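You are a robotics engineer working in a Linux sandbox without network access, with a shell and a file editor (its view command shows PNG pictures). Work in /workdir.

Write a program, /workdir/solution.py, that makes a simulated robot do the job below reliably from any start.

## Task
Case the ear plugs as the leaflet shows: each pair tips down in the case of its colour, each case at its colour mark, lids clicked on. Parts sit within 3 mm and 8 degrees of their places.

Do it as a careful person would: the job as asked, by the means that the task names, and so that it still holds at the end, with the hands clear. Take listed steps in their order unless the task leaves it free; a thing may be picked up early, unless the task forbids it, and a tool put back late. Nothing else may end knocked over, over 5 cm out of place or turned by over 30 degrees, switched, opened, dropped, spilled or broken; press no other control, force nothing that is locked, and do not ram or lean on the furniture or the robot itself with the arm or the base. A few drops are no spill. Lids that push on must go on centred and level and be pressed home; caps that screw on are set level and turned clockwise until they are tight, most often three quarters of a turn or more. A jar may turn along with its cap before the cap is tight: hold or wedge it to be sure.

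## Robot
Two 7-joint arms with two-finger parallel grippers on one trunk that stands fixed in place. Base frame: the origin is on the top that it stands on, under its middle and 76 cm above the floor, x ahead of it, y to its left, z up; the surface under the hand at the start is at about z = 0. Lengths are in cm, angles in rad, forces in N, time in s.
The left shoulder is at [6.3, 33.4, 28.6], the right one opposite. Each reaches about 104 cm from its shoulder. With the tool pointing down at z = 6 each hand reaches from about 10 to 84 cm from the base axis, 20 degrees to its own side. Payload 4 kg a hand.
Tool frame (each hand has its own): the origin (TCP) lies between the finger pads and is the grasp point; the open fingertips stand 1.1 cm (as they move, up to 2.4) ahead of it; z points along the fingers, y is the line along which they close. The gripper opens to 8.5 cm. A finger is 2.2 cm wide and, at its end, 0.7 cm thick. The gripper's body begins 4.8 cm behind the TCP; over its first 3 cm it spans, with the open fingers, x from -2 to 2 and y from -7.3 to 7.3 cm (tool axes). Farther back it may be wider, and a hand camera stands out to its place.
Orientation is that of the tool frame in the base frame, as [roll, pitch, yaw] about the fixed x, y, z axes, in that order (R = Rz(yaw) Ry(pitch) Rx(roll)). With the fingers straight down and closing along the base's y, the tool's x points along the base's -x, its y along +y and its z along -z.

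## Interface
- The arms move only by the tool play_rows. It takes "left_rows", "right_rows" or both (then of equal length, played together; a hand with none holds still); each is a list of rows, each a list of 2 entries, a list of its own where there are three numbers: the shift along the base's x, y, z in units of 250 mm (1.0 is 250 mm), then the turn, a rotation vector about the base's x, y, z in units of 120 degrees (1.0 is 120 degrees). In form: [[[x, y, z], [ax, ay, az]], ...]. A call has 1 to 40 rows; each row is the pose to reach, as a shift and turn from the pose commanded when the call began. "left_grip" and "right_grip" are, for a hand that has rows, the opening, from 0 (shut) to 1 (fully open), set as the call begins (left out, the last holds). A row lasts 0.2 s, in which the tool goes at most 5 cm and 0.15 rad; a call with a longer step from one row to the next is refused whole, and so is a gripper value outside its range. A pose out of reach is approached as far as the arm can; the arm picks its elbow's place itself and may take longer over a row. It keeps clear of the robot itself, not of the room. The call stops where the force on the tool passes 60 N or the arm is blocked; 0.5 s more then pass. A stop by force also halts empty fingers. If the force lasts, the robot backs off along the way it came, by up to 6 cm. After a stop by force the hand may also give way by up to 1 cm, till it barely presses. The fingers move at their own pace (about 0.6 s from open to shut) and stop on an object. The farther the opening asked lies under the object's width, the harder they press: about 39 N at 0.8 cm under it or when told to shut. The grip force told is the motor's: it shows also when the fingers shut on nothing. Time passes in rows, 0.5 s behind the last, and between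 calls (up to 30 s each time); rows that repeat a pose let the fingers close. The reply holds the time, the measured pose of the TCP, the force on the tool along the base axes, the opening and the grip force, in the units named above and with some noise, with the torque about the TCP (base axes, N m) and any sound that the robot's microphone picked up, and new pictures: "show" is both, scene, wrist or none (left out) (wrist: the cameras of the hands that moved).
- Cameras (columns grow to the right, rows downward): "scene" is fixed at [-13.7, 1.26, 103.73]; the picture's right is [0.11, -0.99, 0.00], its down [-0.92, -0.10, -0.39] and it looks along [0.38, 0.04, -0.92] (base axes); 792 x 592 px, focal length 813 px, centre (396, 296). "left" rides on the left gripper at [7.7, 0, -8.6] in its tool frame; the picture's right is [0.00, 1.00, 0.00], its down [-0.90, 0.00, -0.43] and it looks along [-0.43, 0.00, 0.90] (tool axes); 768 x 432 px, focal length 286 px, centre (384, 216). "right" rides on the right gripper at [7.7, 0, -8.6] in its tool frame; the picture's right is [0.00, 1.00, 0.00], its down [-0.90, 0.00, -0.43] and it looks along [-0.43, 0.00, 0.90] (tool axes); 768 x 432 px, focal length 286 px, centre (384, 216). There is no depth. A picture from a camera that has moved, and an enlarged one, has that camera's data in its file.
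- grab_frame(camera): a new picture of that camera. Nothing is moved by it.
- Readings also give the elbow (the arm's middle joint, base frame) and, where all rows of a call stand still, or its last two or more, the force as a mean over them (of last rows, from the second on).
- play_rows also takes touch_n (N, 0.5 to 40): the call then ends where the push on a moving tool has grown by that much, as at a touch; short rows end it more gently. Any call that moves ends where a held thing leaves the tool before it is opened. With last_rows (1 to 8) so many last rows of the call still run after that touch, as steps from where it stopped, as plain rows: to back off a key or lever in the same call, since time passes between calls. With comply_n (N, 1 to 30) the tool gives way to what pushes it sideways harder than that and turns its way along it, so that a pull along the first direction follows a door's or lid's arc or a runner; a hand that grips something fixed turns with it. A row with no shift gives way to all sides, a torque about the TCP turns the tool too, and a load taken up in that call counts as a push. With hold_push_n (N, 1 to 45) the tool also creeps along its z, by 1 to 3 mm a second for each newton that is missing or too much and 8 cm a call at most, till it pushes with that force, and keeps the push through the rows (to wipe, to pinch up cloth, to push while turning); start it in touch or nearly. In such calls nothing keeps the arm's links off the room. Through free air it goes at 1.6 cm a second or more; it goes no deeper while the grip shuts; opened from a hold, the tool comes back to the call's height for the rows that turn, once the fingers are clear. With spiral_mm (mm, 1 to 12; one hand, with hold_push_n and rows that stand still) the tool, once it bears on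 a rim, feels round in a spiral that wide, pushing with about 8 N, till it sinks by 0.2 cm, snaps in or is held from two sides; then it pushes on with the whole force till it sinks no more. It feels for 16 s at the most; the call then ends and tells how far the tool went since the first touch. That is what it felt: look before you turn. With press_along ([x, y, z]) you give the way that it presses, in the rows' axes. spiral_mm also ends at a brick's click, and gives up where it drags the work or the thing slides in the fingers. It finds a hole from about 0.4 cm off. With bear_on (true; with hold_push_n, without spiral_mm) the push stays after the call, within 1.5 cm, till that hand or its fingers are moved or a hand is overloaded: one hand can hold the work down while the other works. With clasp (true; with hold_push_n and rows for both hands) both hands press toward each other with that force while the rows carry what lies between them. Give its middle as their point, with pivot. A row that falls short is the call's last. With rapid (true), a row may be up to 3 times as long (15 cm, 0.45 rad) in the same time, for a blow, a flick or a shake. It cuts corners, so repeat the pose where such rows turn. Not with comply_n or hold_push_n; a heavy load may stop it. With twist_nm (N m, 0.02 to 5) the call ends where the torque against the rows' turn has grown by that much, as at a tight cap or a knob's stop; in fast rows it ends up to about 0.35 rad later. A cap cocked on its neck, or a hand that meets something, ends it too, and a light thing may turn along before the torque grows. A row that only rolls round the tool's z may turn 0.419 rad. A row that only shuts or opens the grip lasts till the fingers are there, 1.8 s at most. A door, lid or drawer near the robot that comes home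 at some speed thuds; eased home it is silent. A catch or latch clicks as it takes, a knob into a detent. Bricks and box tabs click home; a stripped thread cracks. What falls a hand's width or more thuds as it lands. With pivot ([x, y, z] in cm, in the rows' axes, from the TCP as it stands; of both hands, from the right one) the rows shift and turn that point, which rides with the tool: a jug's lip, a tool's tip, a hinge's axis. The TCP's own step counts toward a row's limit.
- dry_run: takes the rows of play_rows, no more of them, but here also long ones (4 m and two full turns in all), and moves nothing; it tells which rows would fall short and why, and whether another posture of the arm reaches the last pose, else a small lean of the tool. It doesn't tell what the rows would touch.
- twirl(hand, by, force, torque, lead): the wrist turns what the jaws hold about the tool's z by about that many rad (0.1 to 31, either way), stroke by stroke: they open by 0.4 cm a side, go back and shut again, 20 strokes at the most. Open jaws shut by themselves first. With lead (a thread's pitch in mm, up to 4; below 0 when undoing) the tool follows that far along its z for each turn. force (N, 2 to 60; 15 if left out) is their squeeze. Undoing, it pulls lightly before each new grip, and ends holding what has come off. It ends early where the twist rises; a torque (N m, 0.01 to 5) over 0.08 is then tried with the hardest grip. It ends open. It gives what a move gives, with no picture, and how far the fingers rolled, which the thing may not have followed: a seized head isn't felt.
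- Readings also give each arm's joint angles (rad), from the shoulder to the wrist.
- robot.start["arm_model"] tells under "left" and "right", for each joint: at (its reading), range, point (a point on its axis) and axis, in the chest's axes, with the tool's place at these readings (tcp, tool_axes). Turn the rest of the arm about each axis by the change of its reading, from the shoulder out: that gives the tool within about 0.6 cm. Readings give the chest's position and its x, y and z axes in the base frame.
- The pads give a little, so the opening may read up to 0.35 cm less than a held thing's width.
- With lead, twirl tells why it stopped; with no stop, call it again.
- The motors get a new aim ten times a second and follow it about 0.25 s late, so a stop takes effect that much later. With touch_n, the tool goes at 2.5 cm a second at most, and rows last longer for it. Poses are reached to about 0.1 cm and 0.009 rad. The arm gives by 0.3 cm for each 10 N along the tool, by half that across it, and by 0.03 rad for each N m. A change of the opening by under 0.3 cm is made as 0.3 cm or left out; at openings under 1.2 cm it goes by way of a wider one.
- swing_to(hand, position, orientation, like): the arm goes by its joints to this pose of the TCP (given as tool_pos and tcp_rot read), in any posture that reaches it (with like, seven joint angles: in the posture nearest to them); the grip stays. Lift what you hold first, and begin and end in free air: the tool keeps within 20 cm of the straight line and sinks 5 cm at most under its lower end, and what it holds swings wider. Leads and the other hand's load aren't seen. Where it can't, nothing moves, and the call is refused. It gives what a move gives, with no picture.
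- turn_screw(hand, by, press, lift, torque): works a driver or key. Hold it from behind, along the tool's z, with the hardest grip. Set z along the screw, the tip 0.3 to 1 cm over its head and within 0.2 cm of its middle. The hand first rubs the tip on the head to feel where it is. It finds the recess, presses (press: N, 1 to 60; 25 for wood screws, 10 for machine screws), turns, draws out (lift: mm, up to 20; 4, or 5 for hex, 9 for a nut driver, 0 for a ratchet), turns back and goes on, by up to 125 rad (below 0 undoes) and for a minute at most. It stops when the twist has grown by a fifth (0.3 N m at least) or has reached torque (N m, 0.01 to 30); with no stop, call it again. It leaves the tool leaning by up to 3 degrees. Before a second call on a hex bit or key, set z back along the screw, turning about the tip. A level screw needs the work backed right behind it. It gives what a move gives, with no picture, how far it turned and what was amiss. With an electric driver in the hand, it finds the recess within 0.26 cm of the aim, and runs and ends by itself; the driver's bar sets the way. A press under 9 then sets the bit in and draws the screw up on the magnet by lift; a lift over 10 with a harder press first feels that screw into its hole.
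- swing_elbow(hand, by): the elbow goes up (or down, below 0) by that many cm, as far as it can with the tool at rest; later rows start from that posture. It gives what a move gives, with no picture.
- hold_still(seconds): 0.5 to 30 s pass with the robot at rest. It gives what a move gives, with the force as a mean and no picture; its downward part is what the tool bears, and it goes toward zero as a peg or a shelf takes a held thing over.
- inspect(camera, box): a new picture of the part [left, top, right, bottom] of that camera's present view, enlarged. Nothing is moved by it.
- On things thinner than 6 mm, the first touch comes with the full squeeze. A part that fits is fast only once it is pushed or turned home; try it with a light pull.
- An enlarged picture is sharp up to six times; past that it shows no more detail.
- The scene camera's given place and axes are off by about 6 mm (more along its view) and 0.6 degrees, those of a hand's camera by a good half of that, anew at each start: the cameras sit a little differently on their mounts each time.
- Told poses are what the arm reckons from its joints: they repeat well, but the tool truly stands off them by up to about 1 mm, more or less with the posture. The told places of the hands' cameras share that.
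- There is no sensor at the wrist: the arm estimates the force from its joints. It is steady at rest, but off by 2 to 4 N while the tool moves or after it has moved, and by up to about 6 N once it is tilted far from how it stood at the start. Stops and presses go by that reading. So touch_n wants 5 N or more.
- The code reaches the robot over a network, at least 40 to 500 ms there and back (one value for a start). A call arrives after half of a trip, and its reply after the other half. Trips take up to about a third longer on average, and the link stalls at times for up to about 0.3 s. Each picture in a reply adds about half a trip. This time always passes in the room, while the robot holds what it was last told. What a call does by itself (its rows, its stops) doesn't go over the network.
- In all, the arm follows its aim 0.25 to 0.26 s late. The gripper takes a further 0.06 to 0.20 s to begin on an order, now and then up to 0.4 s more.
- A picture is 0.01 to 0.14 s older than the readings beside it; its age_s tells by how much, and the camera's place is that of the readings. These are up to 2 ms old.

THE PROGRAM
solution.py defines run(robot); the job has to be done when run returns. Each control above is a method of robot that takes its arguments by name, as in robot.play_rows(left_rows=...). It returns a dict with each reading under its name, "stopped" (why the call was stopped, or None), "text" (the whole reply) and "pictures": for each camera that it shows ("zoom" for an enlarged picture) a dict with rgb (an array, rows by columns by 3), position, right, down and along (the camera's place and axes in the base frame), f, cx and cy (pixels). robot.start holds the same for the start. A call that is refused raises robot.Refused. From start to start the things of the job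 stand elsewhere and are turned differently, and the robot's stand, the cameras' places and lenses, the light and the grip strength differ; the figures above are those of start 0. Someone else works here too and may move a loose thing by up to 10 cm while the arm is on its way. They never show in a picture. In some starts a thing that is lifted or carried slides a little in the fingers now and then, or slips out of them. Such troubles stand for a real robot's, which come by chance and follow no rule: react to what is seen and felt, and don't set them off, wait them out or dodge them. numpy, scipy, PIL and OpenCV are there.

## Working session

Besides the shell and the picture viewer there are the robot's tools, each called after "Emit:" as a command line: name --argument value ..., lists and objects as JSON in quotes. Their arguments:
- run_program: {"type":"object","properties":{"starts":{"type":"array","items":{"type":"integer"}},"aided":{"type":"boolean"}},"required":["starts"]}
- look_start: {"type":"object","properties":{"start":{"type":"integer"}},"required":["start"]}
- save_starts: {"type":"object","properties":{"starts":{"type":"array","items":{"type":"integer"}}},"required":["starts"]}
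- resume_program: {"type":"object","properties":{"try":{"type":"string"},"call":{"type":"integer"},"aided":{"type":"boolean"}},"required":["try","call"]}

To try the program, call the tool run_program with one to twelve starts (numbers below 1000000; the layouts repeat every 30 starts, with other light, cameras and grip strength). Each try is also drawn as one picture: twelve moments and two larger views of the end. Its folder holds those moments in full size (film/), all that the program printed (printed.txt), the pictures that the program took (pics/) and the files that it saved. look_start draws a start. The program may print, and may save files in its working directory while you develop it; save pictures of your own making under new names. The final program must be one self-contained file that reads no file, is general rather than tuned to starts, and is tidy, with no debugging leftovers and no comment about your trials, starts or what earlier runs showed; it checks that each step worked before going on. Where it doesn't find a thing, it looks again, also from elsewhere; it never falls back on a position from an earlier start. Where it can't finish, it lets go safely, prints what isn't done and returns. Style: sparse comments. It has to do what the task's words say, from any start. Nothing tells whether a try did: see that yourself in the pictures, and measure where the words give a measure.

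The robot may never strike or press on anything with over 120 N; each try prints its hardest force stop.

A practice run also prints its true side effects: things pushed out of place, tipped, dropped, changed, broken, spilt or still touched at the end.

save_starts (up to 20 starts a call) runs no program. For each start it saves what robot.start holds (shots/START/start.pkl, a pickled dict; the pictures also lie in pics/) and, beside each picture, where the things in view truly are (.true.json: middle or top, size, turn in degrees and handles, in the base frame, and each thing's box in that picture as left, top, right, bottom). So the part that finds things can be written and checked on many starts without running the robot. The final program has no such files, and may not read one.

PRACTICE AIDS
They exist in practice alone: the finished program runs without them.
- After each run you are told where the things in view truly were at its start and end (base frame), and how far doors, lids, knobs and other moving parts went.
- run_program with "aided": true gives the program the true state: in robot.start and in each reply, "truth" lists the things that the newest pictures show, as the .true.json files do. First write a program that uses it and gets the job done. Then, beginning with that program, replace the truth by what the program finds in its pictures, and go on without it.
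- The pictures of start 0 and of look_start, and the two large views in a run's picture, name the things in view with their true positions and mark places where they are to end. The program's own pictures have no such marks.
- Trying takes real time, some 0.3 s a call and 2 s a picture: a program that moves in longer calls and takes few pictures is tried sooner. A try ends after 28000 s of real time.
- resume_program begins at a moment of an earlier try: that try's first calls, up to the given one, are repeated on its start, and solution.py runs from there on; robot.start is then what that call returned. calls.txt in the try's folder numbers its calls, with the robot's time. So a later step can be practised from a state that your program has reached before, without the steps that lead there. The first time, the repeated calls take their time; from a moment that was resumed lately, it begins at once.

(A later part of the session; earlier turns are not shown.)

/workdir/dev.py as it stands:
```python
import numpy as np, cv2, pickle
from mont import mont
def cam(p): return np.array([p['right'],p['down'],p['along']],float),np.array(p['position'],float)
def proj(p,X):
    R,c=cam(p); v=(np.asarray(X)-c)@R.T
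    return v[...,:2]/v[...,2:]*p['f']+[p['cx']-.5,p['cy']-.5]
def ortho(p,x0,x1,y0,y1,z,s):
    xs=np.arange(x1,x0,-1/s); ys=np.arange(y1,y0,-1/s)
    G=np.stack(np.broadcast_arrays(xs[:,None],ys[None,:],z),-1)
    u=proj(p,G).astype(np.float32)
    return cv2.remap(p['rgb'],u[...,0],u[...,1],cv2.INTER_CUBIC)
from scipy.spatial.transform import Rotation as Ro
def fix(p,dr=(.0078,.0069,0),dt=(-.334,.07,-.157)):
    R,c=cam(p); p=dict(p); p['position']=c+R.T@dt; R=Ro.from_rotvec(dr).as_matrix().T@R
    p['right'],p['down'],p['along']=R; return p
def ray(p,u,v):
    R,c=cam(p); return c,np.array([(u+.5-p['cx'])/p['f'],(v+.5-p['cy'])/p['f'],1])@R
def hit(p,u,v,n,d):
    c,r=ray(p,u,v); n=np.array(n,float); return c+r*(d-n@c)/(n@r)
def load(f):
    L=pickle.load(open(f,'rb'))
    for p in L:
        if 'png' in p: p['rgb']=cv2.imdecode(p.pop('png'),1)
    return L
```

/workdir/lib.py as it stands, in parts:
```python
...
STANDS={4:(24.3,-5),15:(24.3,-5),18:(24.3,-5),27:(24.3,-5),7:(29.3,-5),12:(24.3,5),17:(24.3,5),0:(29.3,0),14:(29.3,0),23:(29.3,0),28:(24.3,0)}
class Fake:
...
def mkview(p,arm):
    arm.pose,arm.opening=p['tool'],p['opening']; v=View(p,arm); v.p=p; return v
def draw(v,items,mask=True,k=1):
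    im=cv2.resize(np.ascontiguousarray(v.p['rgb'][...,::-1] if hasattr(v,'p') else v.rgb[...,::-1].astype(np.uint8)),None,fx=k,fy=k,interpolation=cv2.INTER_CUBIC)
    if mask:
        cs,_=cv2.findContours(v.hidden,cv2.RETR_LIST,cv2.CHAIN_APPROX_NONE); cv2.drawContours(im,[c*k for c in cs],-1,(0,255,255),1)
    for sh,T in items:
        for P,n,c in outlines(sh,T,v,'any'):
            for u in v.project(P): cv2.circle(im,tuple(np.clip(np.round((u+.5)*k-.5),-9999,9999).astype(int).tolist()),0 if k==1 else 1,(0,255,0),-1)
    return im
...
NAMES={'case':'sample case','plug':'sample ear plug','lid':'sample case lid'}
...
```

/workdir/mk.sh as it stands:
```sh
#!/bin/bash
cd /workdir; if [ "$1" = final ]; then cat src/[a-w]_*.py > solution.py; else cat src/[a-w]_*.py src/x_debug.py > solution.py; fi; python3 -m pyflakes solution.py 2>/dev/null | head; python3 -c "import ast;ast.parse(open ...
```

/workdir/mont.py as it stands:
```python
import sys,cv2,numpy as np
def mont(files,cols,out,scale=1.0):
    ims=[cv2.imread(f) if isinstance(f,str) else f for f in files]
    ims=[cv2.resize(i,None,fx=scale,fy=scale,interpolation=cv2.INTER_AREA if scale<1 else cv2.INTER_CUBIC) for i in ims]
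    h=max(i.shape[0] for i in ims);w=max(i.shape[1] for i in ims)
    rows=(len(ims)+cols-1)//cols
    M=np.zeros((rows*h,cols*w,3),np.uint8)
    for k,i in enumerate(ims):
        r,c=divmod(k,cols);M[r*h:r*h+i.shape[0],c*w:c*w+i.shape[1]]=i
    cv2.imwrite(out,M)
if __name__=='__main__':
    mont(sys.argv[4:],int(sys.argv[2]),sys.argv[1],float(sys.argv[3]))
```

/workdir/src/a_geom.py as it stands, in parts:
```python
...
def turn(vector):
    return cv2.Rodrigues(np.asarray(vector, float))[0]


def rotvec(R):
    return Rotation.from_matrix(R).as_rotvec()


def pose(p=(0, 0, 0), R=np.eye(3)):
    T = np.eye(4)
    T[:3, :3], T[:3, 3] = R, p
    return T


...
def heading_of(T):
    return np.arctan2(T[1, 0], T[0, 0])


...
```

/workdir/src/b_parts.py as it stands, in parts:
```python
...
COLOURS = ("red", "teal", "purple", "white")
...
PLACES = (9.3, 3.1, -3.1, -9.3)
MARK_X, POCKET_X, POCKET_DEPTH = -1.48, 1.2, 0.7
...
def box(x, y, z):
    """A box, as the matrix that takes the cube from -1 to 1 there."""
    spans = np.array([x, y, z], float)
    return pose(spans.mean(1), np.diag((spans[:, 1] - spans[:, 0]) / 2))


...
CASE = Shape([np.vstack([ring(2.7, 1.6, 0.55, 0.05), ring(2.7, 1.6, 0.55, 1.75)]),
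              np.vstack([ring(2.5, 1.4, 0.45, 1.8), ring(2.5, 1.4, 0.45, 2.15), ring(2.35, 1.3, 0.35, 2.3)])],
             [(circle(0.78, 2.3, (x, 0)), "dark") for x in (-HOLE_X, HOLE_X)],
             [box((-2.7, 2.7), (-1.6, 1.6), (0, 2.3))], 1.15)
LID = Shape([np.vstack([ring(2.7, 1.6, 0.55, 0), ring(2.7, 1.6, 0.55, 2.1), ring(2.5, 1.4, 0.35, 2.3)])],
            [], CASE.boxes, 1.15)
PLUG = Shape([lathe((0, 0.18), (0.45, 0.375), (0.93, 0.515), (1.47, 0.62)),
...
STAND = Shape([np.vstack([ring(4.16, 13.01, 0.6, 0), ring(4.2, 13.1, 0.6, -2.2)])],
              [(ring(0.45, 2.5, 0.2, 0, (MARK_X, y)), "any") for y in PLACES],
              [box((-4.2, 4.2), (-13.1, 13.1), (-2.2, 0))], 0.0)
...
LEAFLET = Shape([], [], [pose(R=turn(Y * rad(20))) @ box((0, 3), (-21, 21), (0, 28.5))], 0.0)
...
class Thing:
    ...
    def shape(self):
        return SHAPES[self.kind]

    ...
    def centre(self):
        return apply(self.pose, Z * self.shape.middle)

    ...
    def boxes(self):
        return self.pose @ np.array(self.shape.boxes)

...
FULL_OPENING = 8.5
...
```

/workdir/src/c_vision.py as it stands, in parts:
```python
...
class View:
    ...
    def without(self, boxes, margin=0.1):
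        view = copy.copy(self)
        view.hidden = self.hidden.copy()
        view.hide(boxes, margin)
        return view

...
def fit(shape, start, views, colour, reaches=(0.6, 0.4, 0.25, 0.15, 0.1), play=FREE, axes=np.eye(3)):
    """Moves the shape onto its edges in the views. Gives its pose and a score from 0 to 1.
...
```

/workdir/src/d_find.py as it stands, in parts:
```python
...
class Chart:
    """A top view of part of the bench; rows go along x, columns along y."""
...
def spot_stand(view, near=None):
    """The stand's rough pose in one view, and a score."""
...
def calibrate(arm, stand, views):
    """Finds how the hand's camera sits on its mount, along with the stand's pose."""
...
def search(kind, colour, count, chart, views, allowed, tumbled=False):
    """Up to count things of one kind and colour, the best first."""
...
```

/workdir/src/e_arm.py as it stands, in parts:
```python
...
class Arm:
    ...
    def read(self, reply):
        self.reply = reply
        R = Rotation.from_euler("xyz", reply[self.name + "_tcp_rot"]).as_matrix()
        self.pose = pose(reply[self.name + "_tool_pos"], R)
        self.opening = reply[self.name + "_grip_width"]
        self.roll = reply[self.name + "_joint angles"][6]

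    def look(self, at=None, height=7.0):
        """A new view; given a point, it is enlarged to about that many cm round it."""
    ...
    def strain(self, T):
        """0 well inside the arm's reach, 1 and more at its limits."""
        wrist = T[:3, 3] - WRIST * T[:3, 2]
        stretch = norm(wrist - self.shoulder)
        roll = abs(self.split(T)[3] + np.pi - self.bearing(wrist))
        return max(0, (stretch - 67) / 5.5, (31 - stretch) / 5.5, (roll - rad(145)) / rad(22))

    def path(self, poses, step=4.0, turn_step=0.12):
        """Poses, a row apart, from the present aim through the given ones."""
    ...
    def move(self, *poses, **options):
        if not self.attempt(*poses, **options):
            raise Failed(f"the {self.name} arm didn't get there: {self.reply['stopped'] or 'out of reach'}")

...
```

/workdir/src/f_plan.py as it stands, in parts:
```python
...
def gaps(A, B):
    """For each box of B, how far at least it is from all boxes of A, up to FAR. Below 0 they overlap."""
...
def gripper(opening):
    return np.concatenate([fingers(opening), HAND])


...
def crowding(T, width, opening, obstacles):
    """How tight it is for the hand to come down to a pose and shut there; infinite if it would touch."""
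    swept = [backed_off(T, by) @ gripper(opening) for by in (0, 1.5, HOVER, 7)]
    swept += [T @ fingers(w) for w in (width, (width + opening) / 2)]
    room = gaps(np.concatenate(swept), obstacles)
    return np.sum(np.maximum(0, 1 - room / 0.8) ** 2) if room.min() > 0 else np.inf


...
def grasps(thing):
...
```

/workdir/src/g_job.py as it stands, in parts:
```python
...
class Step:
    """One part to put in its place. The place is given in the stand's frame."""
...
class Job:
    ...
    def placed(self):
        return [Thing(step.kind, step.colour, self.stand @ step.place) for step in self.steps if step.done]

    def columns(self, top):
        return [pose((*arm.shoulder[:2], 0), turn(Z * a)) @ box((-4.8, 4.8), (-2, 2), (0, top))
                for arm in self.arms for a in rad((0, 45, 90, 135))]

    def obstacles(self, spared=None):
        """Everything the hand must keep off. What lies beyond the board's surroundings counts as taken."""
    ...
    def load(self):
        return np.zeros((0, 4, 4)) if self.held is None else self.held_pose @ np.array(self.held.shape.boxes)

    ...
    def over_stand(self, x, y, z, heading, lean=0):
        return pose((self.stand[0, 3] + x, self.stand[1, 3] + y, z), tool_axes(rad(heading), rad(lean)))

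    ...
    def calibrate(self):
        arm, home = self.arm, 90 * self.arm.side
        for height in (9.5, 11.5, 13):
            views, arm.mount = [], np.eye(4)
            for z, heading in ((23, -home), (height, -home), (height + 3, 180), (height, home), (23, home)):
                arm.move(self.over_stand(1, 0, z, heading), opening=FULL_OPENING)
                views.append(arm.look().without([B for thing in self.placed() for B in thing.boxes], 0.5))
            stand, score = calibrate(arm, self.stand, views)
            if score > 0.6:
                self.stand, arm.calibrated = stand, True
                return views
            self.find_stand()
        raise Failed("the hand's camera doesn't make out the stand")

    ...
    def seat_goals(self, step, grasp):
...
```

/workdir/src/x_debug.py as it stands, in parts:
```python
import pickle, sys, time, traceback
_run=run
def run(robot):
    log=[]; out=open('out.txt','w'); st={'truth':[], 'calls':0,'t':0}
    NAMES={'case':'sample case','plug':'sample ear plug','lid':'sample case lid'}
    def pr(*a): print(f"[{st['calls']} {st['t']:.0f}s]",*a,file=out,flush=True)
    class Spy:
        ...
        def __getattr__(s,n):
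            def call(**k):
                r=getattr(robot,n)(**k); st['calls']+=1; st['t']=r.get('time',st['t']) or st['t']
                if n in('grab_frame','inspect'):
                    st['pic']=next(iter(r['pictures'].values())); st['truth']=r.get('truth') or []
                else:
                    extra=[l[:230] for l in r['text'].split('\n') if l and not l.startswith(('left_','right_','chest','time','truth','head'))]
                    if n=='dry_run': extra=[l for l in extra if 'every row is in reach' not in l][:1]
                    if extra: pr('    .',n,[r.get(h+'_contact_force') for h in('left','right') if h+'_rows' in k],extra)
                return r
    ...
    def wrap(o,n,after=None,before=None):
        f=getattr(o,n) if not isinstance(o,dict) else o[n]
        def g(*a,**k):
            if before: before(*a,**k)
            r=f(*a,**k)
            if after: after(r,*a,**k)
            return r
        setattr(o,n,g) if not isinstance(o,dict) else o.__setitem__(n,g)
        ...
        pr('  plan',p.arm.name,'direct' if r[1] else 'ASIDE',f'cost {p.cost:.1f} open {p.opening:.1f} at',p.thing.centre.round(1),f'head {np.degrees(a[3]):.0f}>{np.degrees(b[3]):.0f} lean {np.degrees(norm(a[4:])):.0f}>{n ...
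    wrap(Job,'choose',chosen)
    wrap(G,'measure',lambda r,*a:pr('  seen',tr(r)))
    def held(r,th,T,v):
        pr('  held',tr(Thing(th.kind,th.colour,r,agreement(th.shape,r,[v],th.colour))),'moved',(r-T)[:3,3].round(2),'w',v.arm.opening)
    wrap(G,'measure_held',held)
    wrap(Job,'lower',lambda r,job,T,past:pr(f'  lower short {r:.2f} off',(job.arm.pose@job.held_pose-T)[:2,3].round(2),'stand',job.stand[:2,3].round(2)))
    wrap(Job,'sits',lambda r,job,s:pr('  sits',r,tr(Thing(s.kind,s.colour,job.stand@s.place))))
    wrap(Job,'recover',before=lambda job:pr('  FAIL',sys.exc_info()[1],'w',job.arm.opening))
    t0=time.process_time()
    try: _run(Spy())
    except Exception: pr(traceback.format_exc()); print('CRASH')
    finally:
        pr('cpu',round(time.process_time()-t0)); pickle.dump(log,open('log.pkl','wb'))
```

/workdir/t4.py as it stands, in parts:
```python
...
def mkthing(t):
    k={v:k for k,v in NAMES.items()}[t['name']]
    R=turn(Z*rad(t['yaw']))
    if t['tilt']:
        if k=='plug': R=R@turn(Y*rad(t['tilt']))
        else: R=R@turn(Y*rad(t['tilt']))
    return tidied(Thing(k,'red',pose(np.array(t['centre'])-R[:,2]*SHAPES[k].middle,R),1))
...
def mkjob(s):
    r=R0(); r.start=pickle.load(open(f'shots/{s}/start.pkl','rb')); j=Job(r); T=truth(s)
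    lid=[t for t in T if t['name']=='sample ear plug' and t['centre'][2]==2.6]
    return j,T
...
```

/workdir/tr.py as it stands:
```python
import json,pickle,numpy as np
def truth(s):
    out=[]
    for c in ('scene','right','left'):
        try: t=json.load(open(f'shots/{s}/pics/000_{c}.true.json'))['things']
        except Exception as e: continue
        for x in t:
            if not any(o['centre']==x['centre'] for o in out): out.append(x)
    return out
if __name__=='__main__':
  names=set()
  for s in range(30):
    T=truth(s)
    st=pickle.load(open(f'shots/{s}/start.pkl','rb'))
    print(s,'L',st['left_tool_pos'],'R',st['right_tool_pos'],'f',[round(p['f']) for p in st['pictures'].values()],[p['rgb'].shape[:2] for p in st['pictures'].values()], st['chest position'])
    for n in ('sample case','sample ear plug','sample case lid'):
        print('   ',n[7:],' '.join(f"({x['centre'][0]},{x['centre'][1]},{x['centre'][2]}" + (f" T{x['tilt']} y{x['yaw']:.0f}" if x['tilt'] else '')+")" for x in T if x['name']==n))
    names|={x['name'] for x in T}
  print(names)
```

View /workdir/start0/pics/000_scene.png

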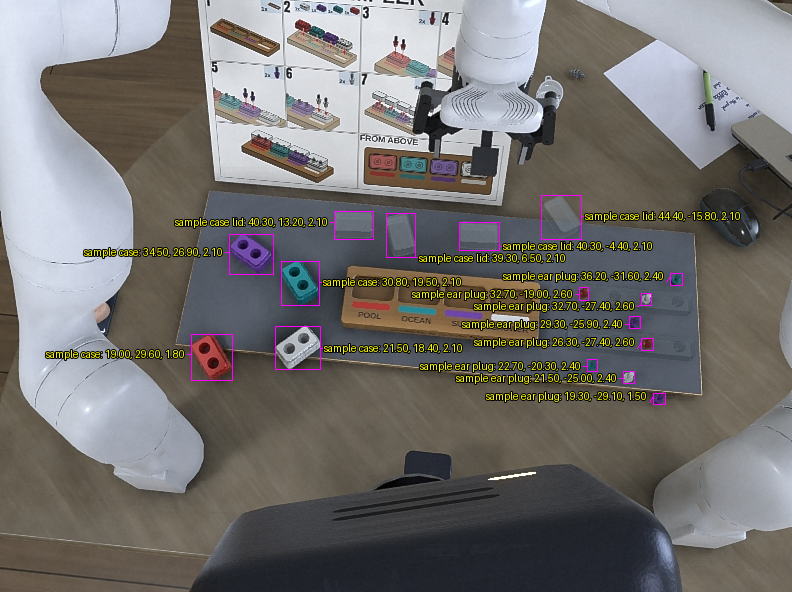

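```bash
cd /workdir && python3 - <<'E'
import re
s=open('src/b_parts.py').read()
s=s.replace("""             [box((-2.7, 2.7), (-1.6, 1.6), (0, 2.3))], 1.15)
LID""","""             [box((-2.7, 2.7), (-1.6, 1.6), (0, 1.8)), box((-2.5, 2.5), (-1.4, 1.4), (1.8, 2.3))], 1.15)
LID""").replace("[], CASE.boxes, 1.15)","[], [box((-2.7, 2.7), (-1.6, 1.6), (0, 2.3))], 1.15)")
open('src/b_parts.py','w').write(s)
E
cat > t5.py <<'E'
from t4 import *
s=int(sys.argv[1])
j,T=mkjob(s); j.stand=pose((*STANDS[s],3.1)); j.board=j.stand@pose((3.2,0,-2.2)); j.leaflet=j.stand@pose((17.05,13.5,-3.1))
j.loose=[mkthing(t) for t in T if t['name'] in NAMES.values()]
seat=pose((POCKET_X,PLACES[1],-POCKET_DEPTH),turn(Z*np.pi/2))
import collections
for th in j.loose:
    if th.kind!='plug' or th.tilt<1: continue
    j.steps=[Step('case','red','red',seat,True)]
    st=Step('plug','red','red',seat@pose((1.15,0,.5)))
    ob=j.obstacles(th); c=collections.Counter()
    for g in grasps(th):
        pick=th.pose@g.pose; o=j.seat_goals(st,g)
        if not o: c['nogoal']+=1; continue
        if min(a.strain(pick) for a in j.arms)>=1: c['strain']+=1; continue
        if crowding(pick,g.width,g.width+.8,ob)==np.inf:
            r=gaps(pick@gripper(g.width+.8),ob); c['pick%d'%np.argmin(r)]+=1; continue
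        ok=[goal for goal,e in o if crowding(goal@g.pose,g.width,g.width+1,ob)<np.inf]
        if not ok:
            c['place']+=1; continue
        if not any(max(a.strain(pick),a.strain(goal@g.pose))<1 for a in j.arms for goal in ok): c['strain2']+=1; continue
        c['ok']+=1
    print(th.centre.round(1),round(np.degrees(th.tilt)),dict(c))
E
for s in 4 7 12 15; do python3 t5.py $s; done; python3 - <<'E'
from tr import truth
for t in truth(4):
    if 'plug' in t['name']: print(t)
E
```

```text
[ 17.7 -41.5   0.6] 79 {'nogoal': 26, 'pick0': 33, 'strain': 17, 'pick14': 20, 'pick27': 2}
[ 18.9 -37.6   0.6] 79 {'nogoal': 26, 'pick1': 39, 'pick0': 4, 'pick3': 18, 'pick2': 11}
[ 14.  -11.6   0.6] 79 {'nogoal': 26, 'pick9': 51, 'strain': 9, 'pick0': 10, 'pick14': 2}
[ 31.3 -25.    1.5] 79 {'nogoal': 26, 'pick16': 34, 'pick17': 16, 'pick14': 22}
{'name': 'sample ear plug', 'centre': [21.3, -32.4, 2.6], 'size': [1.2, 1.2, 3.0], 'yaw': -90.0, 'tilt': 0, 'foot_top_z': [1.1, 4.1], 'box': [612, 187, 620, 204]}
{'name': 'sample ear plug', 'centre': [27.7, -24.0, 2.6], 'size': [1.2, 1.2, 3.0], 'yaw': -90.0, 'tilt': 0, 'foot_top_z': [1.1, 4.1], 'box': [545, 192, 553, 208]}
{'name': 'sample ear plug', 'centre': [21.3, -24.0, 2.6], 'size': [1.2, 1.2, 3.0], 'yaw': -90.0, 'tilt': 0, 'foot_top_z': [1.1, 4.1], 'box': [578, 212, 586, 229]}
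{'name': 'sample ear plug', 'centre': [24.7, -39.7, 2.4], 'size': [1.2, 1.2, 3.0], 'yaw': 25.0, 'tilt': 0, 'foot_top_z': [0.9, 3.9], 'box': [622, 158, 630, 174]}
{'name': 'sample ear plug', 'centre': [17.7, -41.5, 0.6], 'size': [1.2, 1.2, 3.0], 'yaw': 2.0, 'tilt': 79, 'foot_top_z': [-0.5, 1.8], 'box': [659, 184, 674, 196]}
{'name': 'sample ear plug', 'centre': [24.6, -29.6, 2.4], 'size': [1.2, 1.2, 3.0], 'yaw': 115.0, 'tilt': 0, 'foot_top_z': [0.9, 3.9], 'box': [583, 186, 591, 203]}
{'name': 'sample ear plug', 'centre': [18.5, -26.3, 2.4], 'size': [1.2, 1.2, 3.0], 'yaw': -137.0, 'tilt': 0, 'foot_top_z': [0.9, 3.9], 'box': [602, 216, 610, 232]}
{'name': 'sample ear plug', 'centre': [30.4, -32.6, 2.4], 'size': [1.2, 1.2, 3.0], 'yaw': -172.0, 'tilt': 0, 'foot_top_z': [0.9, 3.9], 'box': [566, 160, 574, 177]}
```

```bash
cd /workdir && python3 - <<'E'
s=open('src/x_debug.py').read()
s=s.replace("if l and not l.startswith(","if l and 'joints allow' not in l and not l.startswith(")
open('src/x_debug.py','w').write(s)
E
./mk.sh; timeout 500 python3 t4.py 2>&1 | cut -c1-260
```

```text
1335 solution.py
4 pl1.6/0 pl1.6/0 cr1.3/10 pl1.6/0 pl1.8/20 cr0.9/0 NONE:plug[ 18. -42.   1.]t79 pl0.9/0 pl1.2/0 pr1.8/10 lr1.3/0 ll1.2/0 lr1.2/0 ll1.3/0 25.5
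15 cr0.9/0 NONE:plug[ 19. -32.   2.]t0 NONE:plug[ 31. -25.   2.]t79 cr0.9/0 pl2.4/20 pr1.4/10 cr0.8/0 pr2.6/20 pl0.9/0 pl0.8/0 pr1.3/10 lr1.2/0 lr1.2/0 lr1.2/0 lr1.2/0 31.0
18 pl1.0/0 pl1.2/0 cr0.8/0 pl0.8/0 pr1.8/20 pl1.9/20 pl4.0/0 cr0.9/0 NONE:plug[ 19. -31.   2.]t0 pr2.3/10 lr1.2/0 lr1.2/0 lr1.2/0 lr1.2/0 28.7
27 pl1.6/0 pl1.2/0 cr0.8/0 NONE:plug[ 14. -21.   1.]t87 pr1.6/10 cr0.9/0 pl2.1/20 pl1.6/0 cr0.9/0 pr1.2/0 lr1.2/0 lr1.2/0 lr1.2/0 lr1.2/0 23.0
7 cr0.8/0 pl1.8/0 pl1.6/0 cr0.8/0 pl0.9/0 pr1.9/0 cr0.9/0 NONE:plug[ 19. -38.   1.]t79 pl1.6/0 cr0.8/0 pl0.8/0 pr2.0/0 lr1.2/0 lr1.6/0 ll1.2/0 27.0
12 cr1.0/10 pl0.8/0 pl1.3/0 cr0.9/0 NONE:plug[ 14. -12.   1.]t79 pl0.9/0 cr1.1/10 pl1.6/0 pl1.7/0 pl0.9/0 pl0.8/0 lr1.2/0 lr1.2/0 lr1.5/10 ll1.2/0 35.8
17 cl2.7/30 pl1.7/0 pl2.1/0 cr1.0/0 pl0.9/0 cl1.4/20 NONE:plug[ 14. -30.   1.]t79 pl1.6/0 cr0.9/0 pl0.8/0 pl1.2/0 ll1.5/0 lr1.2/0 lr1.3/0 27.3
0 pl1.6/0 pr1.6/0 cr0.9/0 pl0.9/0 pr0.9/0 cr0.8/0 pl0.8/0 pl1.0/0 cr0.9/0 pl0.8/0 pl1.6/0 lr1.2/0 ll1.9/10 lr1.2/0 ll1.2/0 38.3
14 cr0.9/0 pl0.8/0 pr1.3/0 cr0.9/0 pl0.8/0 NONE:plug[ 30. -37.   1.]t79 cl1.0/10 pl0.9/0 pl1.6/0 pLl5.7/29 pl1.3/0 lr1.2/0 lr1.2/0 lr1.2/0 ll1.2/0 29.1
23 cr0.9/10 pl0.8/0 pr1.6/0 cr0.8/0 pl1.3/0 NONE:plug[ 31. -37.   1.]t79 cl0.8/0 NONE:plug[ 23. -30.   2.]t79 pl1.6/0 pl0.9/0 pr0.8/0 ll1.2/0 lr1.2/0 lr1.2/0 lr1.2/0 33.9
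28 pl0.9/0 pl0.8/0 cr0.9/0 pl1.1/0 NONE:plug[ 27. -36.   1.]t84 cr1.0/10 pl1.2/0 pl1.6/0 pl1.6/0 pl0.8/0 lr1.2/0 lr1.2/0 lr1.2/0 lr1.2/0 32.3
```

Emit:
run_program --starts '[0]' --aided true

```text
start 0: the program ran to its end; ended at 5496 s after 3532 calls; force stops 0; side effects: none; picture: runs/014_start0/film.png
truly, at the start (base frame, cm): sample case middle [19.0, 29.6, 1.8], turned -142.0 degrees; sample ear plug middle [26.3, -27.4, 2.6], turned -90.0 degrees; sample ear plug middle [32.7, -19.0, 2.6], turned -90.0 degrees; sample case middle [30.8, 19.5, 2.1], turned 38.0 degrees; sample ear plug middle [22.7, -20.3, 2.4], turned -78.0 degrees; sample ear plug middle [36.2, -31.6, 2.4], turned 18.0 degrees; sample case middle [34.5, 26.9, 2.1], turned -121.0 degrees; sample ear plug middle [19.3, -29.1, 1.5], turned 32.0 degrees; sample ear plug middle [29.3, -25.9, 2.4], turned -53.0 degrees; sample case middle [21.5, 18.4, 2.1], turned 134.0 degrees; sample ear plug middle [21.5, -25.0, 2.4], turned -26.0 degrees; sample ear plug middle [32.7, -27.4, 2.6], turned -90.0 degrees; sample case lid middle [40.3, 13.2, 2.1], turned -86.0 degrees; sample case lid middle [39.3, 6.5, 2.1], turned 19.0 degrees; sample case lid middle [40.3, -4.4, 2.1], turned -87.0 degrees; sample case lid middle [44.4, -15.8, 2.1], turned -146.0 degrees
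truly, at the end (base frame, cm): sample case middle [27.5, 24.2, 2.5], turned 129.0 degrees; sample ear plug middle [26.3, -27.4, 2.6], turned -90.0 degrees; sample ear plug middle [32.7, -19.0, 2.6], turned -90.0 degrees; sample case middle [30.9, 19.5, 2.1], turned 38.0 degrees; sample ear plug middle [22.7, -20.3, 2.4], turned -78.0 degrees; sample ear plug middle [36.2, -31.6, 2.4], turned 18.0 degrees; sample case middle [34.5, 26.9, 2.1], turned -121.0 degrees; sample ear plug middle [19.3, -29.1, 1.5], turned 32.0 degrees; sample ear plug middle [29.3, -25.9, 2.4], turned -53.0 degrees; sample case middle [23.0, 21.1, 2.5], turned 100.0 degrees; sample ear plug middle [21.5, -25.0, 2.4], turned -26.0 degrees; sample ear plug middle [32.7, -27.4, 2.6], turned -90.0 degrees; sample case lid middle [40.3, 13.2, 2.1], turned -86.0 degrees; sample case lid middle [39.3, 6.5, 2.1], turned 19.0 degrees; sample case lid middle [40.3, -4.4, 2.1], turned -87.0 degrees; sample case lid middle [44.4, -15.8, 2.1], turned -146.0 degrees
red case: the red case doesn't go home
red case: the red case isn't where it was
red case: no red case is in sight
red case: no red case is in sight
red case: no red case is in sight
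red case: no red case is in sight
red case: no red case is in sight
red case: no red case is in sight
teal case: no teal case is in sight
teal case: no teal case is in sight
teal case: no teal case is in sight
teal case: no teal case is in sight
teal case: no teal case is in sight
teal case: no teal case is in sight
teal case: no teal case is in sight
teal case: no teal case is in sight
teal case: no teal case is in sight
teal case: no teal case is in sight
purple case: no purple case is in sight
purple case: no purple case is in sight
purple case: no purple case is in sight
purple case: no purple case is in sight
purple case: no purple case is in sight
purple case: no purple case is in sight
purple case: no purple case is in sight
purple case: no purple case is in sight
purple case: no purple case is in sight
purple case: no purple case is in sight
white case: the white case doesn't go home
white case: the white case isn't where it was
white case: no white case is in sight
white case: the white case can't be got at
white case: no white case is in sight
white case: no white case is in sight
white case: no white case is in sight
white case: no white case is in sight
white case: no white case is in sight
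white case: no white case is in sight
Not done: red case, teal case, purple case, white case, red plug, red plug, teal plug, teal plug, purple plug, purple plug, white plug, white plug, red lid, teal lid, purple lid, white lid
```

```bash
cd /workdir && head -50 runs/014_start0/out.txt | cut -c1-300; tail -1 runs/014_start0/out.txt
```

```text
[15 31s] cal right [29.33 -0.06  3.1 ] 0.91 [-0.51 -0.03  0.01] [ 0.005  0.016 -0.018]
[34 43s] stock rc0.46 wc0.47 cl0.59 cl0.45 leaflet [17.4 14.1]
[34 43s] == red case
[35 43s]   plan right direct cost 2.2 open 4.7 at [19.1 29.3  1.6] head -142>-89 lean 7>10
[40 56s]   seen red case [19.07 29.54  1.74] tilt 12 sc 0.90 | err [ 0.07 -0.06 -0.06] ttilt 12 dyaw 1.7
[48 67s]   held red case [22.68  9.07  7.  ] tilt 0 sc 0.80 | err [-0.02 -0.03 -0.  ] ttilt 0 dyaw -0.9 moved [ 0.03  0.   -0.  ] w 3.2
[52 72s]     . play_rows [[0.8, 0.6, -0.5]] ["stopped in row 6 (right hand): the force on the tool changed by as much as was asked; the commanded pose now lies on the row's line, as far along as the tool got"]
[52 72s]   lower short 0.57 off [0.07 0.01] stand [2.946e+01 1.000e-02]
[57 76s]   held red case [22.74  9.19  7.03] tilt 0 sc 0.82 | err [ 0.04 -0.01 -0.07] ttilt 0 dyaw -0.7 moved [ 0.02  0.   -0.03] w 3.2
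[61 82s]     . play_rows [[3.0, -0.5, 0.6]] ["stopped in row 6 (right hand): the force on the tool changed by as much as was asked; the commanded pose now lies on the row's line, as far along as the tool got"]
[61 82s]   lower short 0.60 off [0.01 0.03] stand [29.48  0.  ]
[66 86s]   held red case [22.72  9.08  7.  ] tilt 0 sc 0.82 | err [ 0.02 -0.02  0.  ] ttilt 0 dyaw -0.4 moved [0.01 0.   0.  ] w 3.2
[70 91s]     . play_rows [[2.6, -0.7, 2.1]] ["stopped in row 6 (right hand): the force on the tool changed by as much as was asked; the commanded pose now lies on the row's line, as far along as the tool got"]
[70 91s]   lower short 0.57 off [0.04 0.02] stand [ 2.948e+01 -1.000e-02]
[71 92s]   FAIL the red case doesn't go home w 3.2
[74 95s]   held red case [29.39 20.85  5.5 ] tilt 0 sc 0.82 | err [-0.01  0.05  0.  ] ttilt 0 dyaw -0.4 moved [-0.01 -0.    0.01] w 3.2
[76 98s]     . play_rows [[1.6, 0.2, 1.5]] ["stopped in row 5 (right hand): the force on the tool changed by as much as was asked; the commanded pose now lies on the row's line, as far along as the tool got"]
[76 98s]   lower short 2.26 off [-0.1  -0.02] stand [ 2.948e+01 -1.000e-02]
[80 101s]   plan right direct cost 0.8 open 4.7 at [29.5 20.9  4.3] head -88>-89 lean 0>0
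[86 105s]   seen red case [29.26 21.1   3.36] tilt 138 sc 0.76 | err [ 0.16 -0.3  -0.34] ttilt 38 dyaw 0.1
[86 105s]   replan
[87 105s]   plan right ASIDE cost 2.0 open 4.7 at [29.3 21.1  3.4] head -74>0 lean 31>35
[93 111s]   seen red case [29.27 21.15  3.4 ] tilt 144 sc 0.97 | err [ 0.17 -0.25 -0.3 ] ttilt 38 dyaw 2.5
[100 122s]   held red case [29.61 20.82  7.06] tilt 86 sc 0.83 | err [ 0.51 -0.08 -0.04] ttilt 93 dyaw -9.6 moved [ 0.06 -0.02 -0.15] w 3.2
[102 125s]     . play_rows [[-0.8, -1.3, 1.7]] ["stopped in row 5 (right hand): the force on the tool changed by as much as was asked; the commanded pose now lies on the row's line, as far along as the tool got"]
[102 125s]   lower short 2.20 off [0.01 0.02] stand [ 2.948e+01 -1.000e-02]
[105 128s]     . dry_run [None] ['right hand would fall short: row 9 (row 9: joint 6 at its end (1 is at the shoulder); short by 2.0 cm and 5.986 rad; another posture of the arm reaches the last pose)']
[106 128s]   plan right ASIDE cost 2.9 open 4.7 at [29.6 20.9  5.8] head 0>0 lean 40>50
[112 134s]   seen red case [29.24 21.77  4.  ] tilt 90 sc 0.15 | err [ 1.74 -2.43  1.5 ] ttilt 90 dyaw -7.0
[112 134s]   FAIL the red case isn't where it was w 4.72
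[132 151s] stock cl0.72 cl0.50 cl0.46 leaflet [17.2 14.1]
[148 198s] cal left [ 2.938e+01 -2.000e-02  3.100e+00] 0.92 [-0.13  0.19 -0.43] [-0.005  0.006 -0.   ]
[167 210s] stock rp0.87 rp0.85 tp0.93 tp0.90 pp0.96 pp0.92 wp0.50 cl0.86 cl0.86 cl0.72 cl0.50 cl0.46 leaflet [17.3 14.1]
[192 247s] stock cl0.78 cl0.62 cl0.46 rp0.87 rp0.85 tp0.93 tp0.90 pp0.96 pp0.92 wp0.50 cl0.86 cl0.86 cl0.46 leaflet [17.3 14.1]
[216 288s] stock wc0.47 rp0.93 rp0.84 tp0.88 tp0.86 pp0.91 pp0.91 cl0.93 cl0.90 cl0.78 cl0.62 cl0.46 wp0.50 cl0.46 leaflet [17.3 14.1]
[216 288s]   FAIL no red case is in sight w 8.51
[242 327s] stock cl0.80 cl0.49 cl0.49 cl0.49 wc0.47 rp0.93 rp0.84 tp0.88 tp0.86 pp0.91 pp0.91 cl0.93 wp0.50 cl0.46 leaflet [17.3 14.1]
[266 369s] stock rp0.88 rp0.87 tp0.93 tp0.87 pp0.92 pp0.90 cl0.99 cl0.49 cl0.49 cl0.49 wp0.50 cl0.46 leaflet [17.3 14.1]
[291 406s] stock cl0.73 cl0.60 cl0.51 rp0.88 rp0.87 tp0.93 tp0.87 pp0.92 pp0.90 cl0.99 wp0.50 cl0.46 leaflet [17.3 14.1]
[315 448s] stock rp0.92 rp0.88 tp0.87 tp0.84 pp0.97 pp0.89 wp0.74 wp0.48 cl0.96 cl0.85 cl0.73 cl0.60 cl0.51 wp0.50 cl0.46 leaflet [17.3 14.1]
[315 448s]   FAIL no red case is in sight w 8.51
[341 486s] stock tc0.45 pc0.48 wc0.54 cl0.72 cl0.57 cl0.46 rp0.92 rp0.88 tp0.87 tp0.84 pp0.97 pp0.89 wp0.74 wp0.48 cl0.96 cl0.85 wp0.50 leaflet [17.3 14.1]
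[365 524s] stock rp0.87 rp0.84 tp0.92 tp0.88 pp0.96 pp0.94 wp0.48 cl0.92 cl0.85 tc0.45 pc0.48 wc0.54 cl0.72 cl0.57 cl0.46 leaflet [17.3 14.1]
[390 561s] stock wc0.47 cl0.61 cl0.48 rp0.87 rp0.84 tp0.92 tp0.88 pp0.96 pp0.94 wp0.48 cl0.92 cl0.85 cl0.46 leaflet [17.3 14.1]
[414 601s] stock rp0.87 rp0.85 tp0.92 tp0.90 pp0.97 pp0.95 wp0.88 cl0.91 cl0.91 wc0.47 cl0.61 cl0.48 wp0.48 cl0.46 leaflet [17.3 14.1]
[414 601s]   FAIL no red case is in sight w 8.51
[440 640s] stock cl0.71 cl0.53 cl0.50 cl0.46 rp0.87 rp0.85 tp0.92 tp0.90 pp0.97 pp0.95 wp0.88 cl0.91 cl0.91 wp0.48 cl0.46 leaflet [17.3 14.1]
[464 682s] stock rp0.86 rp0.85 tp0.92 tp0.91 pp0.95 pp0.93 wp0.51 cl0.90 cl0.87 cl0.71 cl0.53 cl0.50 cl0.46 cl0.46 leaflet [17.3 14.1]
[489 719s] stock cl0.76 cl0.62 cl0.47 rp0.86 rp0.85 tp0.92 tp0.91 pp0.95 pp0.93 wp0.51 cl0.90 cl0.87 cl0.46 cl0.46 leaflet [17.3 14.1]
[513 759s] stock rp0.89 rp0.84 tp0.91 tp0.87 pp0.92 pp0.92 wp0.83 wp0.47 cl0.93 cl0.91 cl0.76 cl0.62 cl0.47 cl0.46 cl0.46 leaflet [17.3 14.1]
[3532 5496s] cpu 884
```

```bash
cd /workdir
cat > show.py <<'E'
from lib import *
def views(run):
    L=load(glob.glob(f'runs/{run}*/log.pkl')[0]) if isinstance(run,str) else run
    out=[]
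    for p in L:
        a=Fake(p['hand']); a.mount=p['mount']; a.calibrated=bool(np.any(p['mount']!=np.eye(4))); out.append(mkview(p,a))
    return out
def grid(ims,cols,name):
    h,w=ims[0].shape[:2]; ims=[cv2.resize(i,(w,h)) for i in ims]
    while len(ims)%cols: ims.append(ims[0]*0)
    cv2.imwrite(f'v/{name}.png',np.vstack([np.hstack(ims[i:i+cols]) for i in range(0,len(ims),cols)]))
E
python3 - <<'E'
import pickle
L=pickle.load(open('/workdir/runs/014_start0/log.pkl','rb')); print(len(L))
pickle.dump(L[:70],open('/workdir/runs/014_start0/log.pkl','wb'))
print([(i,p['name'],p['call']) for i,p in enumerate(L[:36])])
E
du -sh runs/014_start0; rm -rf runs/014_start0/pics; cat > t6.py <<'E'
from show import *
V=views('014')
j=Job.__new__(Job); 
class A: pass
j.arms=[A(),A()]; j.arms[0].shoulder=np.array([6.3,-33.4,28.6]); j.arms[1].shoulder=np.array([6.3,33.4,28.6])
st=V[7].p['stand']
screens=j.columns(18)+[st@pose((17.4,14.1,-3.1))@LEAFLET.boxes[0]]
grid([draw(v.without(screens,.3),[]) for v in V[6:12]],2,'a')
E
python3 t6.py
```

```text
860
[(0, 'find_stand', 4), (1, 'calibrate', 7), (2, 'calibrate', 9), (3, 'calibrate', 11), (4, 'calibrate', 13), (5, 'calibrate', 15), (6, 'survey', 19), (7, 'survey', 22), (8, 'survey', 25), (9, 'survey', 28), (10, 'survey', 31), (11, 'survey', 34), (12, 'line_up', 38), (13, 'line_up', 40), (14, 'check_hold', 48), (15, 'check_stand', 49), (16, 'check_hold', 57), (17, 'check_stand', 58), (18, 'check_hold', 66), (19, 'check_stand', 67), (20, 'check_hold', 74), (21, 'line_up', 84), (22, 'line_up', 86), (23, 'line_up', 91), (24, 'line_up', 93), (25, 'check_hold', 100), (26, 'line_up', 110), (27, 'line_up', 112), (28, 'survey', 117), (29, 'survey', 120), (30, 'survey', 123), (31, 'survey', 126), (32, 'survey', 129), (33, 'survey', 132), (34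, 'calibrate', 140), (35, 'calibrate', 142)]
394M	runs/014_start0
```

View /workdir/v/a.png

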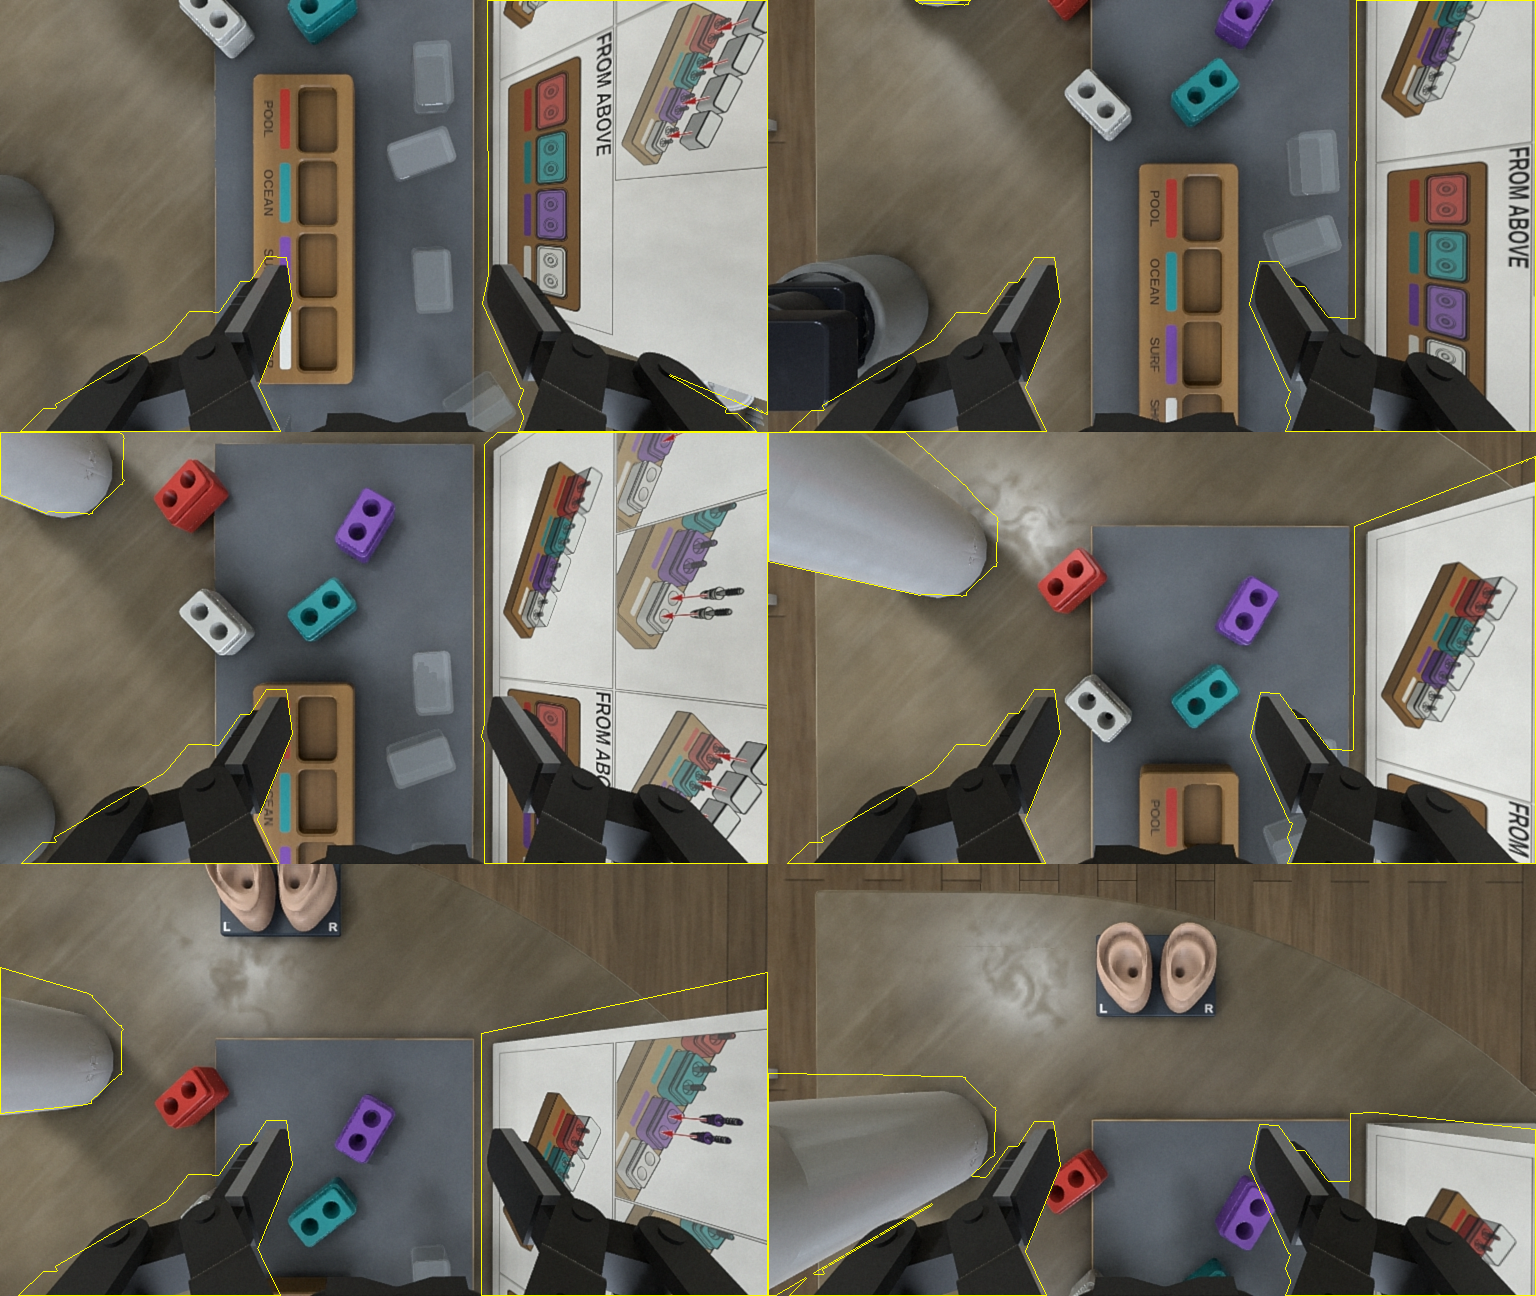

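```bash
cd /workdir && cat > t6.py <<'E'
from show import *
V=views('014')
a=Fake('right'); 
for ks in ([1,2,3,4,5],[1,2,3,4,5,6,7],[1,2,3,4,5,6,7,8]):
    a.mount=np.eye(4); vs=[mkview(V[k].p,a) for k in ks]
    st,sc=calibrate(a,spot_stand(vs[0])[0],vs)
    print(st[:3,3].round(3),round(heading_of(st),4),round(sc,2),a.mount[:3,3].round(2),rotvec(a.mount[:3,:3]).round(4))
a.calibrated=True
vs=[mkview(V[k].p,a) for k in range(6,12)]
ch=Chart((7,56),(-12,52))
for c in COLOURS:
    for t in search('case',c,1,ch,vs,np.ones(ch.xy.shape[:2],bool)): print(c,t.centre.round(2),round(t.score,2))
for k in (15,17):
    v=mkview(V[k].p,a); T,sc=fit(STAND,st,[v],"any",(0.35, 0.2, 0.12, 0.1), (1, 1, 1e-3, 1e-4, 1e-4, 0.01)); print(T[:3,3].round(2),round(heading_of(T),4),sc)
E
python3 t6.py; python3 - <<'E'
import sys; sys.path.insert(0,'/workdir')
from tr import truth
import os; os.chdir('/workdir')
for t in truth(0):
    if 'stand' in t['name'] or 'board' in t['name']: print(t)
E
```

```text
[29.329 -0.061  3.1  ] 0.022 0.91 [-0.51 -0.03  0.01] [ 0.005   0.016  -0.0184]
[ 2.9333e+01 -2.6000e-02  3.1020e+00] -0.0001 0.88 [-0.33 -0.02  0.01] [0.0055 0.0063 0.0014]
[ 2.9333e+01 -2.6000e-02  3.1020e+00] -0.0001 0.88 [-0.33 -0.02  0.01] [0.0055 0.0063 0.0014]
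red [19.06 29.57  1.66] 0.84
teal [30.82 19.47  2.04] 0.79
purple [34.53 26.89  2.04] 0.87
white [21.54 18.4   1.97] 0.76
[29.28 -0.16  3.1 ] 0.0023 0.7122952536988174
[29.29 -0.16  3.1 ] 0.0021 0.7165323824468184
```

```bash
cd /workdir && python3 - <<'E'
s=open('src/g_job.py').read()
old=s[s.index("            for z, heading in ((23, -home)"):s.index("                views.append(arm.look().without([B for thing in self.placed()")]
new="""            for x, y, z, heading, lean in ((6, 8, 23, -home, 0), (0, -4, height, -home, 0), (1, 0, height + 3, 180, 0),
                                           (0, -6, height, home, 0), (2, 5, height, home, 0), (-3, 8, 16, home, 25)):
                arm.move(self.over_stand(x, y * arm.side, z, heading, lean), opening=FULL_OPENING)
"""
s=s.replace(old,new)
open('src/g_job.py','w').write(s)
s=open('src/x_debug.py').read()
s=s.replace("""    wrap(Job,'recover',before=lambda job:pr('  FAIL',sys.exc_info()[1],'w',job.arm.opening))""","""    def failed(job):
        pr('  FAIL',sys.exc_info()[1],'w',job.arm.opening); st['fails']=st.get('fails',0)+1
        if st['fails']>MAXFAIL: raise RuntimeError('too many failures')
    wrap(Job,'recover',before=failed)""")
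s=s.replace("_run=run\n","_run=run\nMAXFAIL=1\n")
open('src/x_debug.py','w').write(s)
E
./mk.sh
```

```text
1340 solution.py
```

Emit:
run_program --starts '[0]' --aided true

```text
start 0: the program ran to its end; ended at 230 s after 186 calls; force stops 0; side effects: none; picture: runs/015_start0/film.png
truly, at the start (base frame, cm): sample case middle [19.0, 29.6, 1.8], turned -142.0 degrees; sample ear plug middle [26.3, -27.4, 2.6], turned -90.0 degrees; sample ear plug middle [32.7, -19.0, 2.6], turned -90.0 degrees; sample case middle [30.8, 19.5, 2.1], turned 38.0 degrees; sample ear plug middle [22.7, -20.3, 2.4], turned -78.0 degrees; sample ear plug middle [36.2, -31.6, 2.4], turned 18.0 degrees; sample case middle [34.5, 26.9, 2.1], turned -121.0 degrees; sample ear plug middle [19.3, -29.1, 1.5], turned 32.0 degrees; sample ear plug middle [29.3, -25.9, 2.4], turned -53.0 degrees; sample case middle [21.5, 18.4, 2.1], turned 134.0 degrees; sample ear plug middle [21.5, -25.0, 2.4], turned -26.0 degrees; sample ear plug middle [32.7, -27.4, 2.6], turned -90.0 degrees; sample case lid middle [40.3, 13.2, 2.1], turned -86.0 degrees; sample case lid middle [39.3, 6.5, 2.1], turned 19.0 degrees; sample case lid middle [40.3, -4.4, 2.1], turned -87.0 degrees; sample case lid middle [44.4, -15.8, 2.1], turned -146.0 degrees
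truly, at the end (base frame, cm): sample case middle [30.5, 9.3, 3.5], turned 90.0 degrees; sample ear plug middle [26.3, -27.4, 2.6], turned -90.0 degrees; sample ear plug middle [32.7, -19.0, 2.6], turned -90.0 degrees; sample case middle [30.5, 3.1, 3.5], turned 90.0 degrees; sample ear plug middle [22.7, -20.3, 2.4], turned -78.0 degrees; sample ear plug middle [36.2, -31.6, 2.4], turned 18.0 degrees; sample case middle [30.5, -3.1, 3.5], turned -90.0 degrees; sample ear plug middle [19.3, -29.1, 1.5], turned 32.0 degrees; sample ear plug middle [29.3, -25.9, 2.4], turned -53.0 degrees; sample case middle [30.4, -9.3, 3.5], turned 90.0 degrees; sample ear plug middle [21.5, -25.0, 2.4], turned -26.0 degrees; sample ear plug middle [32.7, -27.4, 2.6], turned -90.0 degrees; sample case lid middle [40.3, 13.2, 2.1], turned -86.0 degrees; sample case lid middle [39.3, 6.5, 2.1], turned 19.0 degrees; sample case lid middle [40.3, -4.4, 2.1], turned -87.0 degrees; sample case lid middle [44.4, -15.8, 2.1], turned -146.0 degrees
red case: the stand isn't where it was
red plug: the red plug can't be got at
CRASH
```

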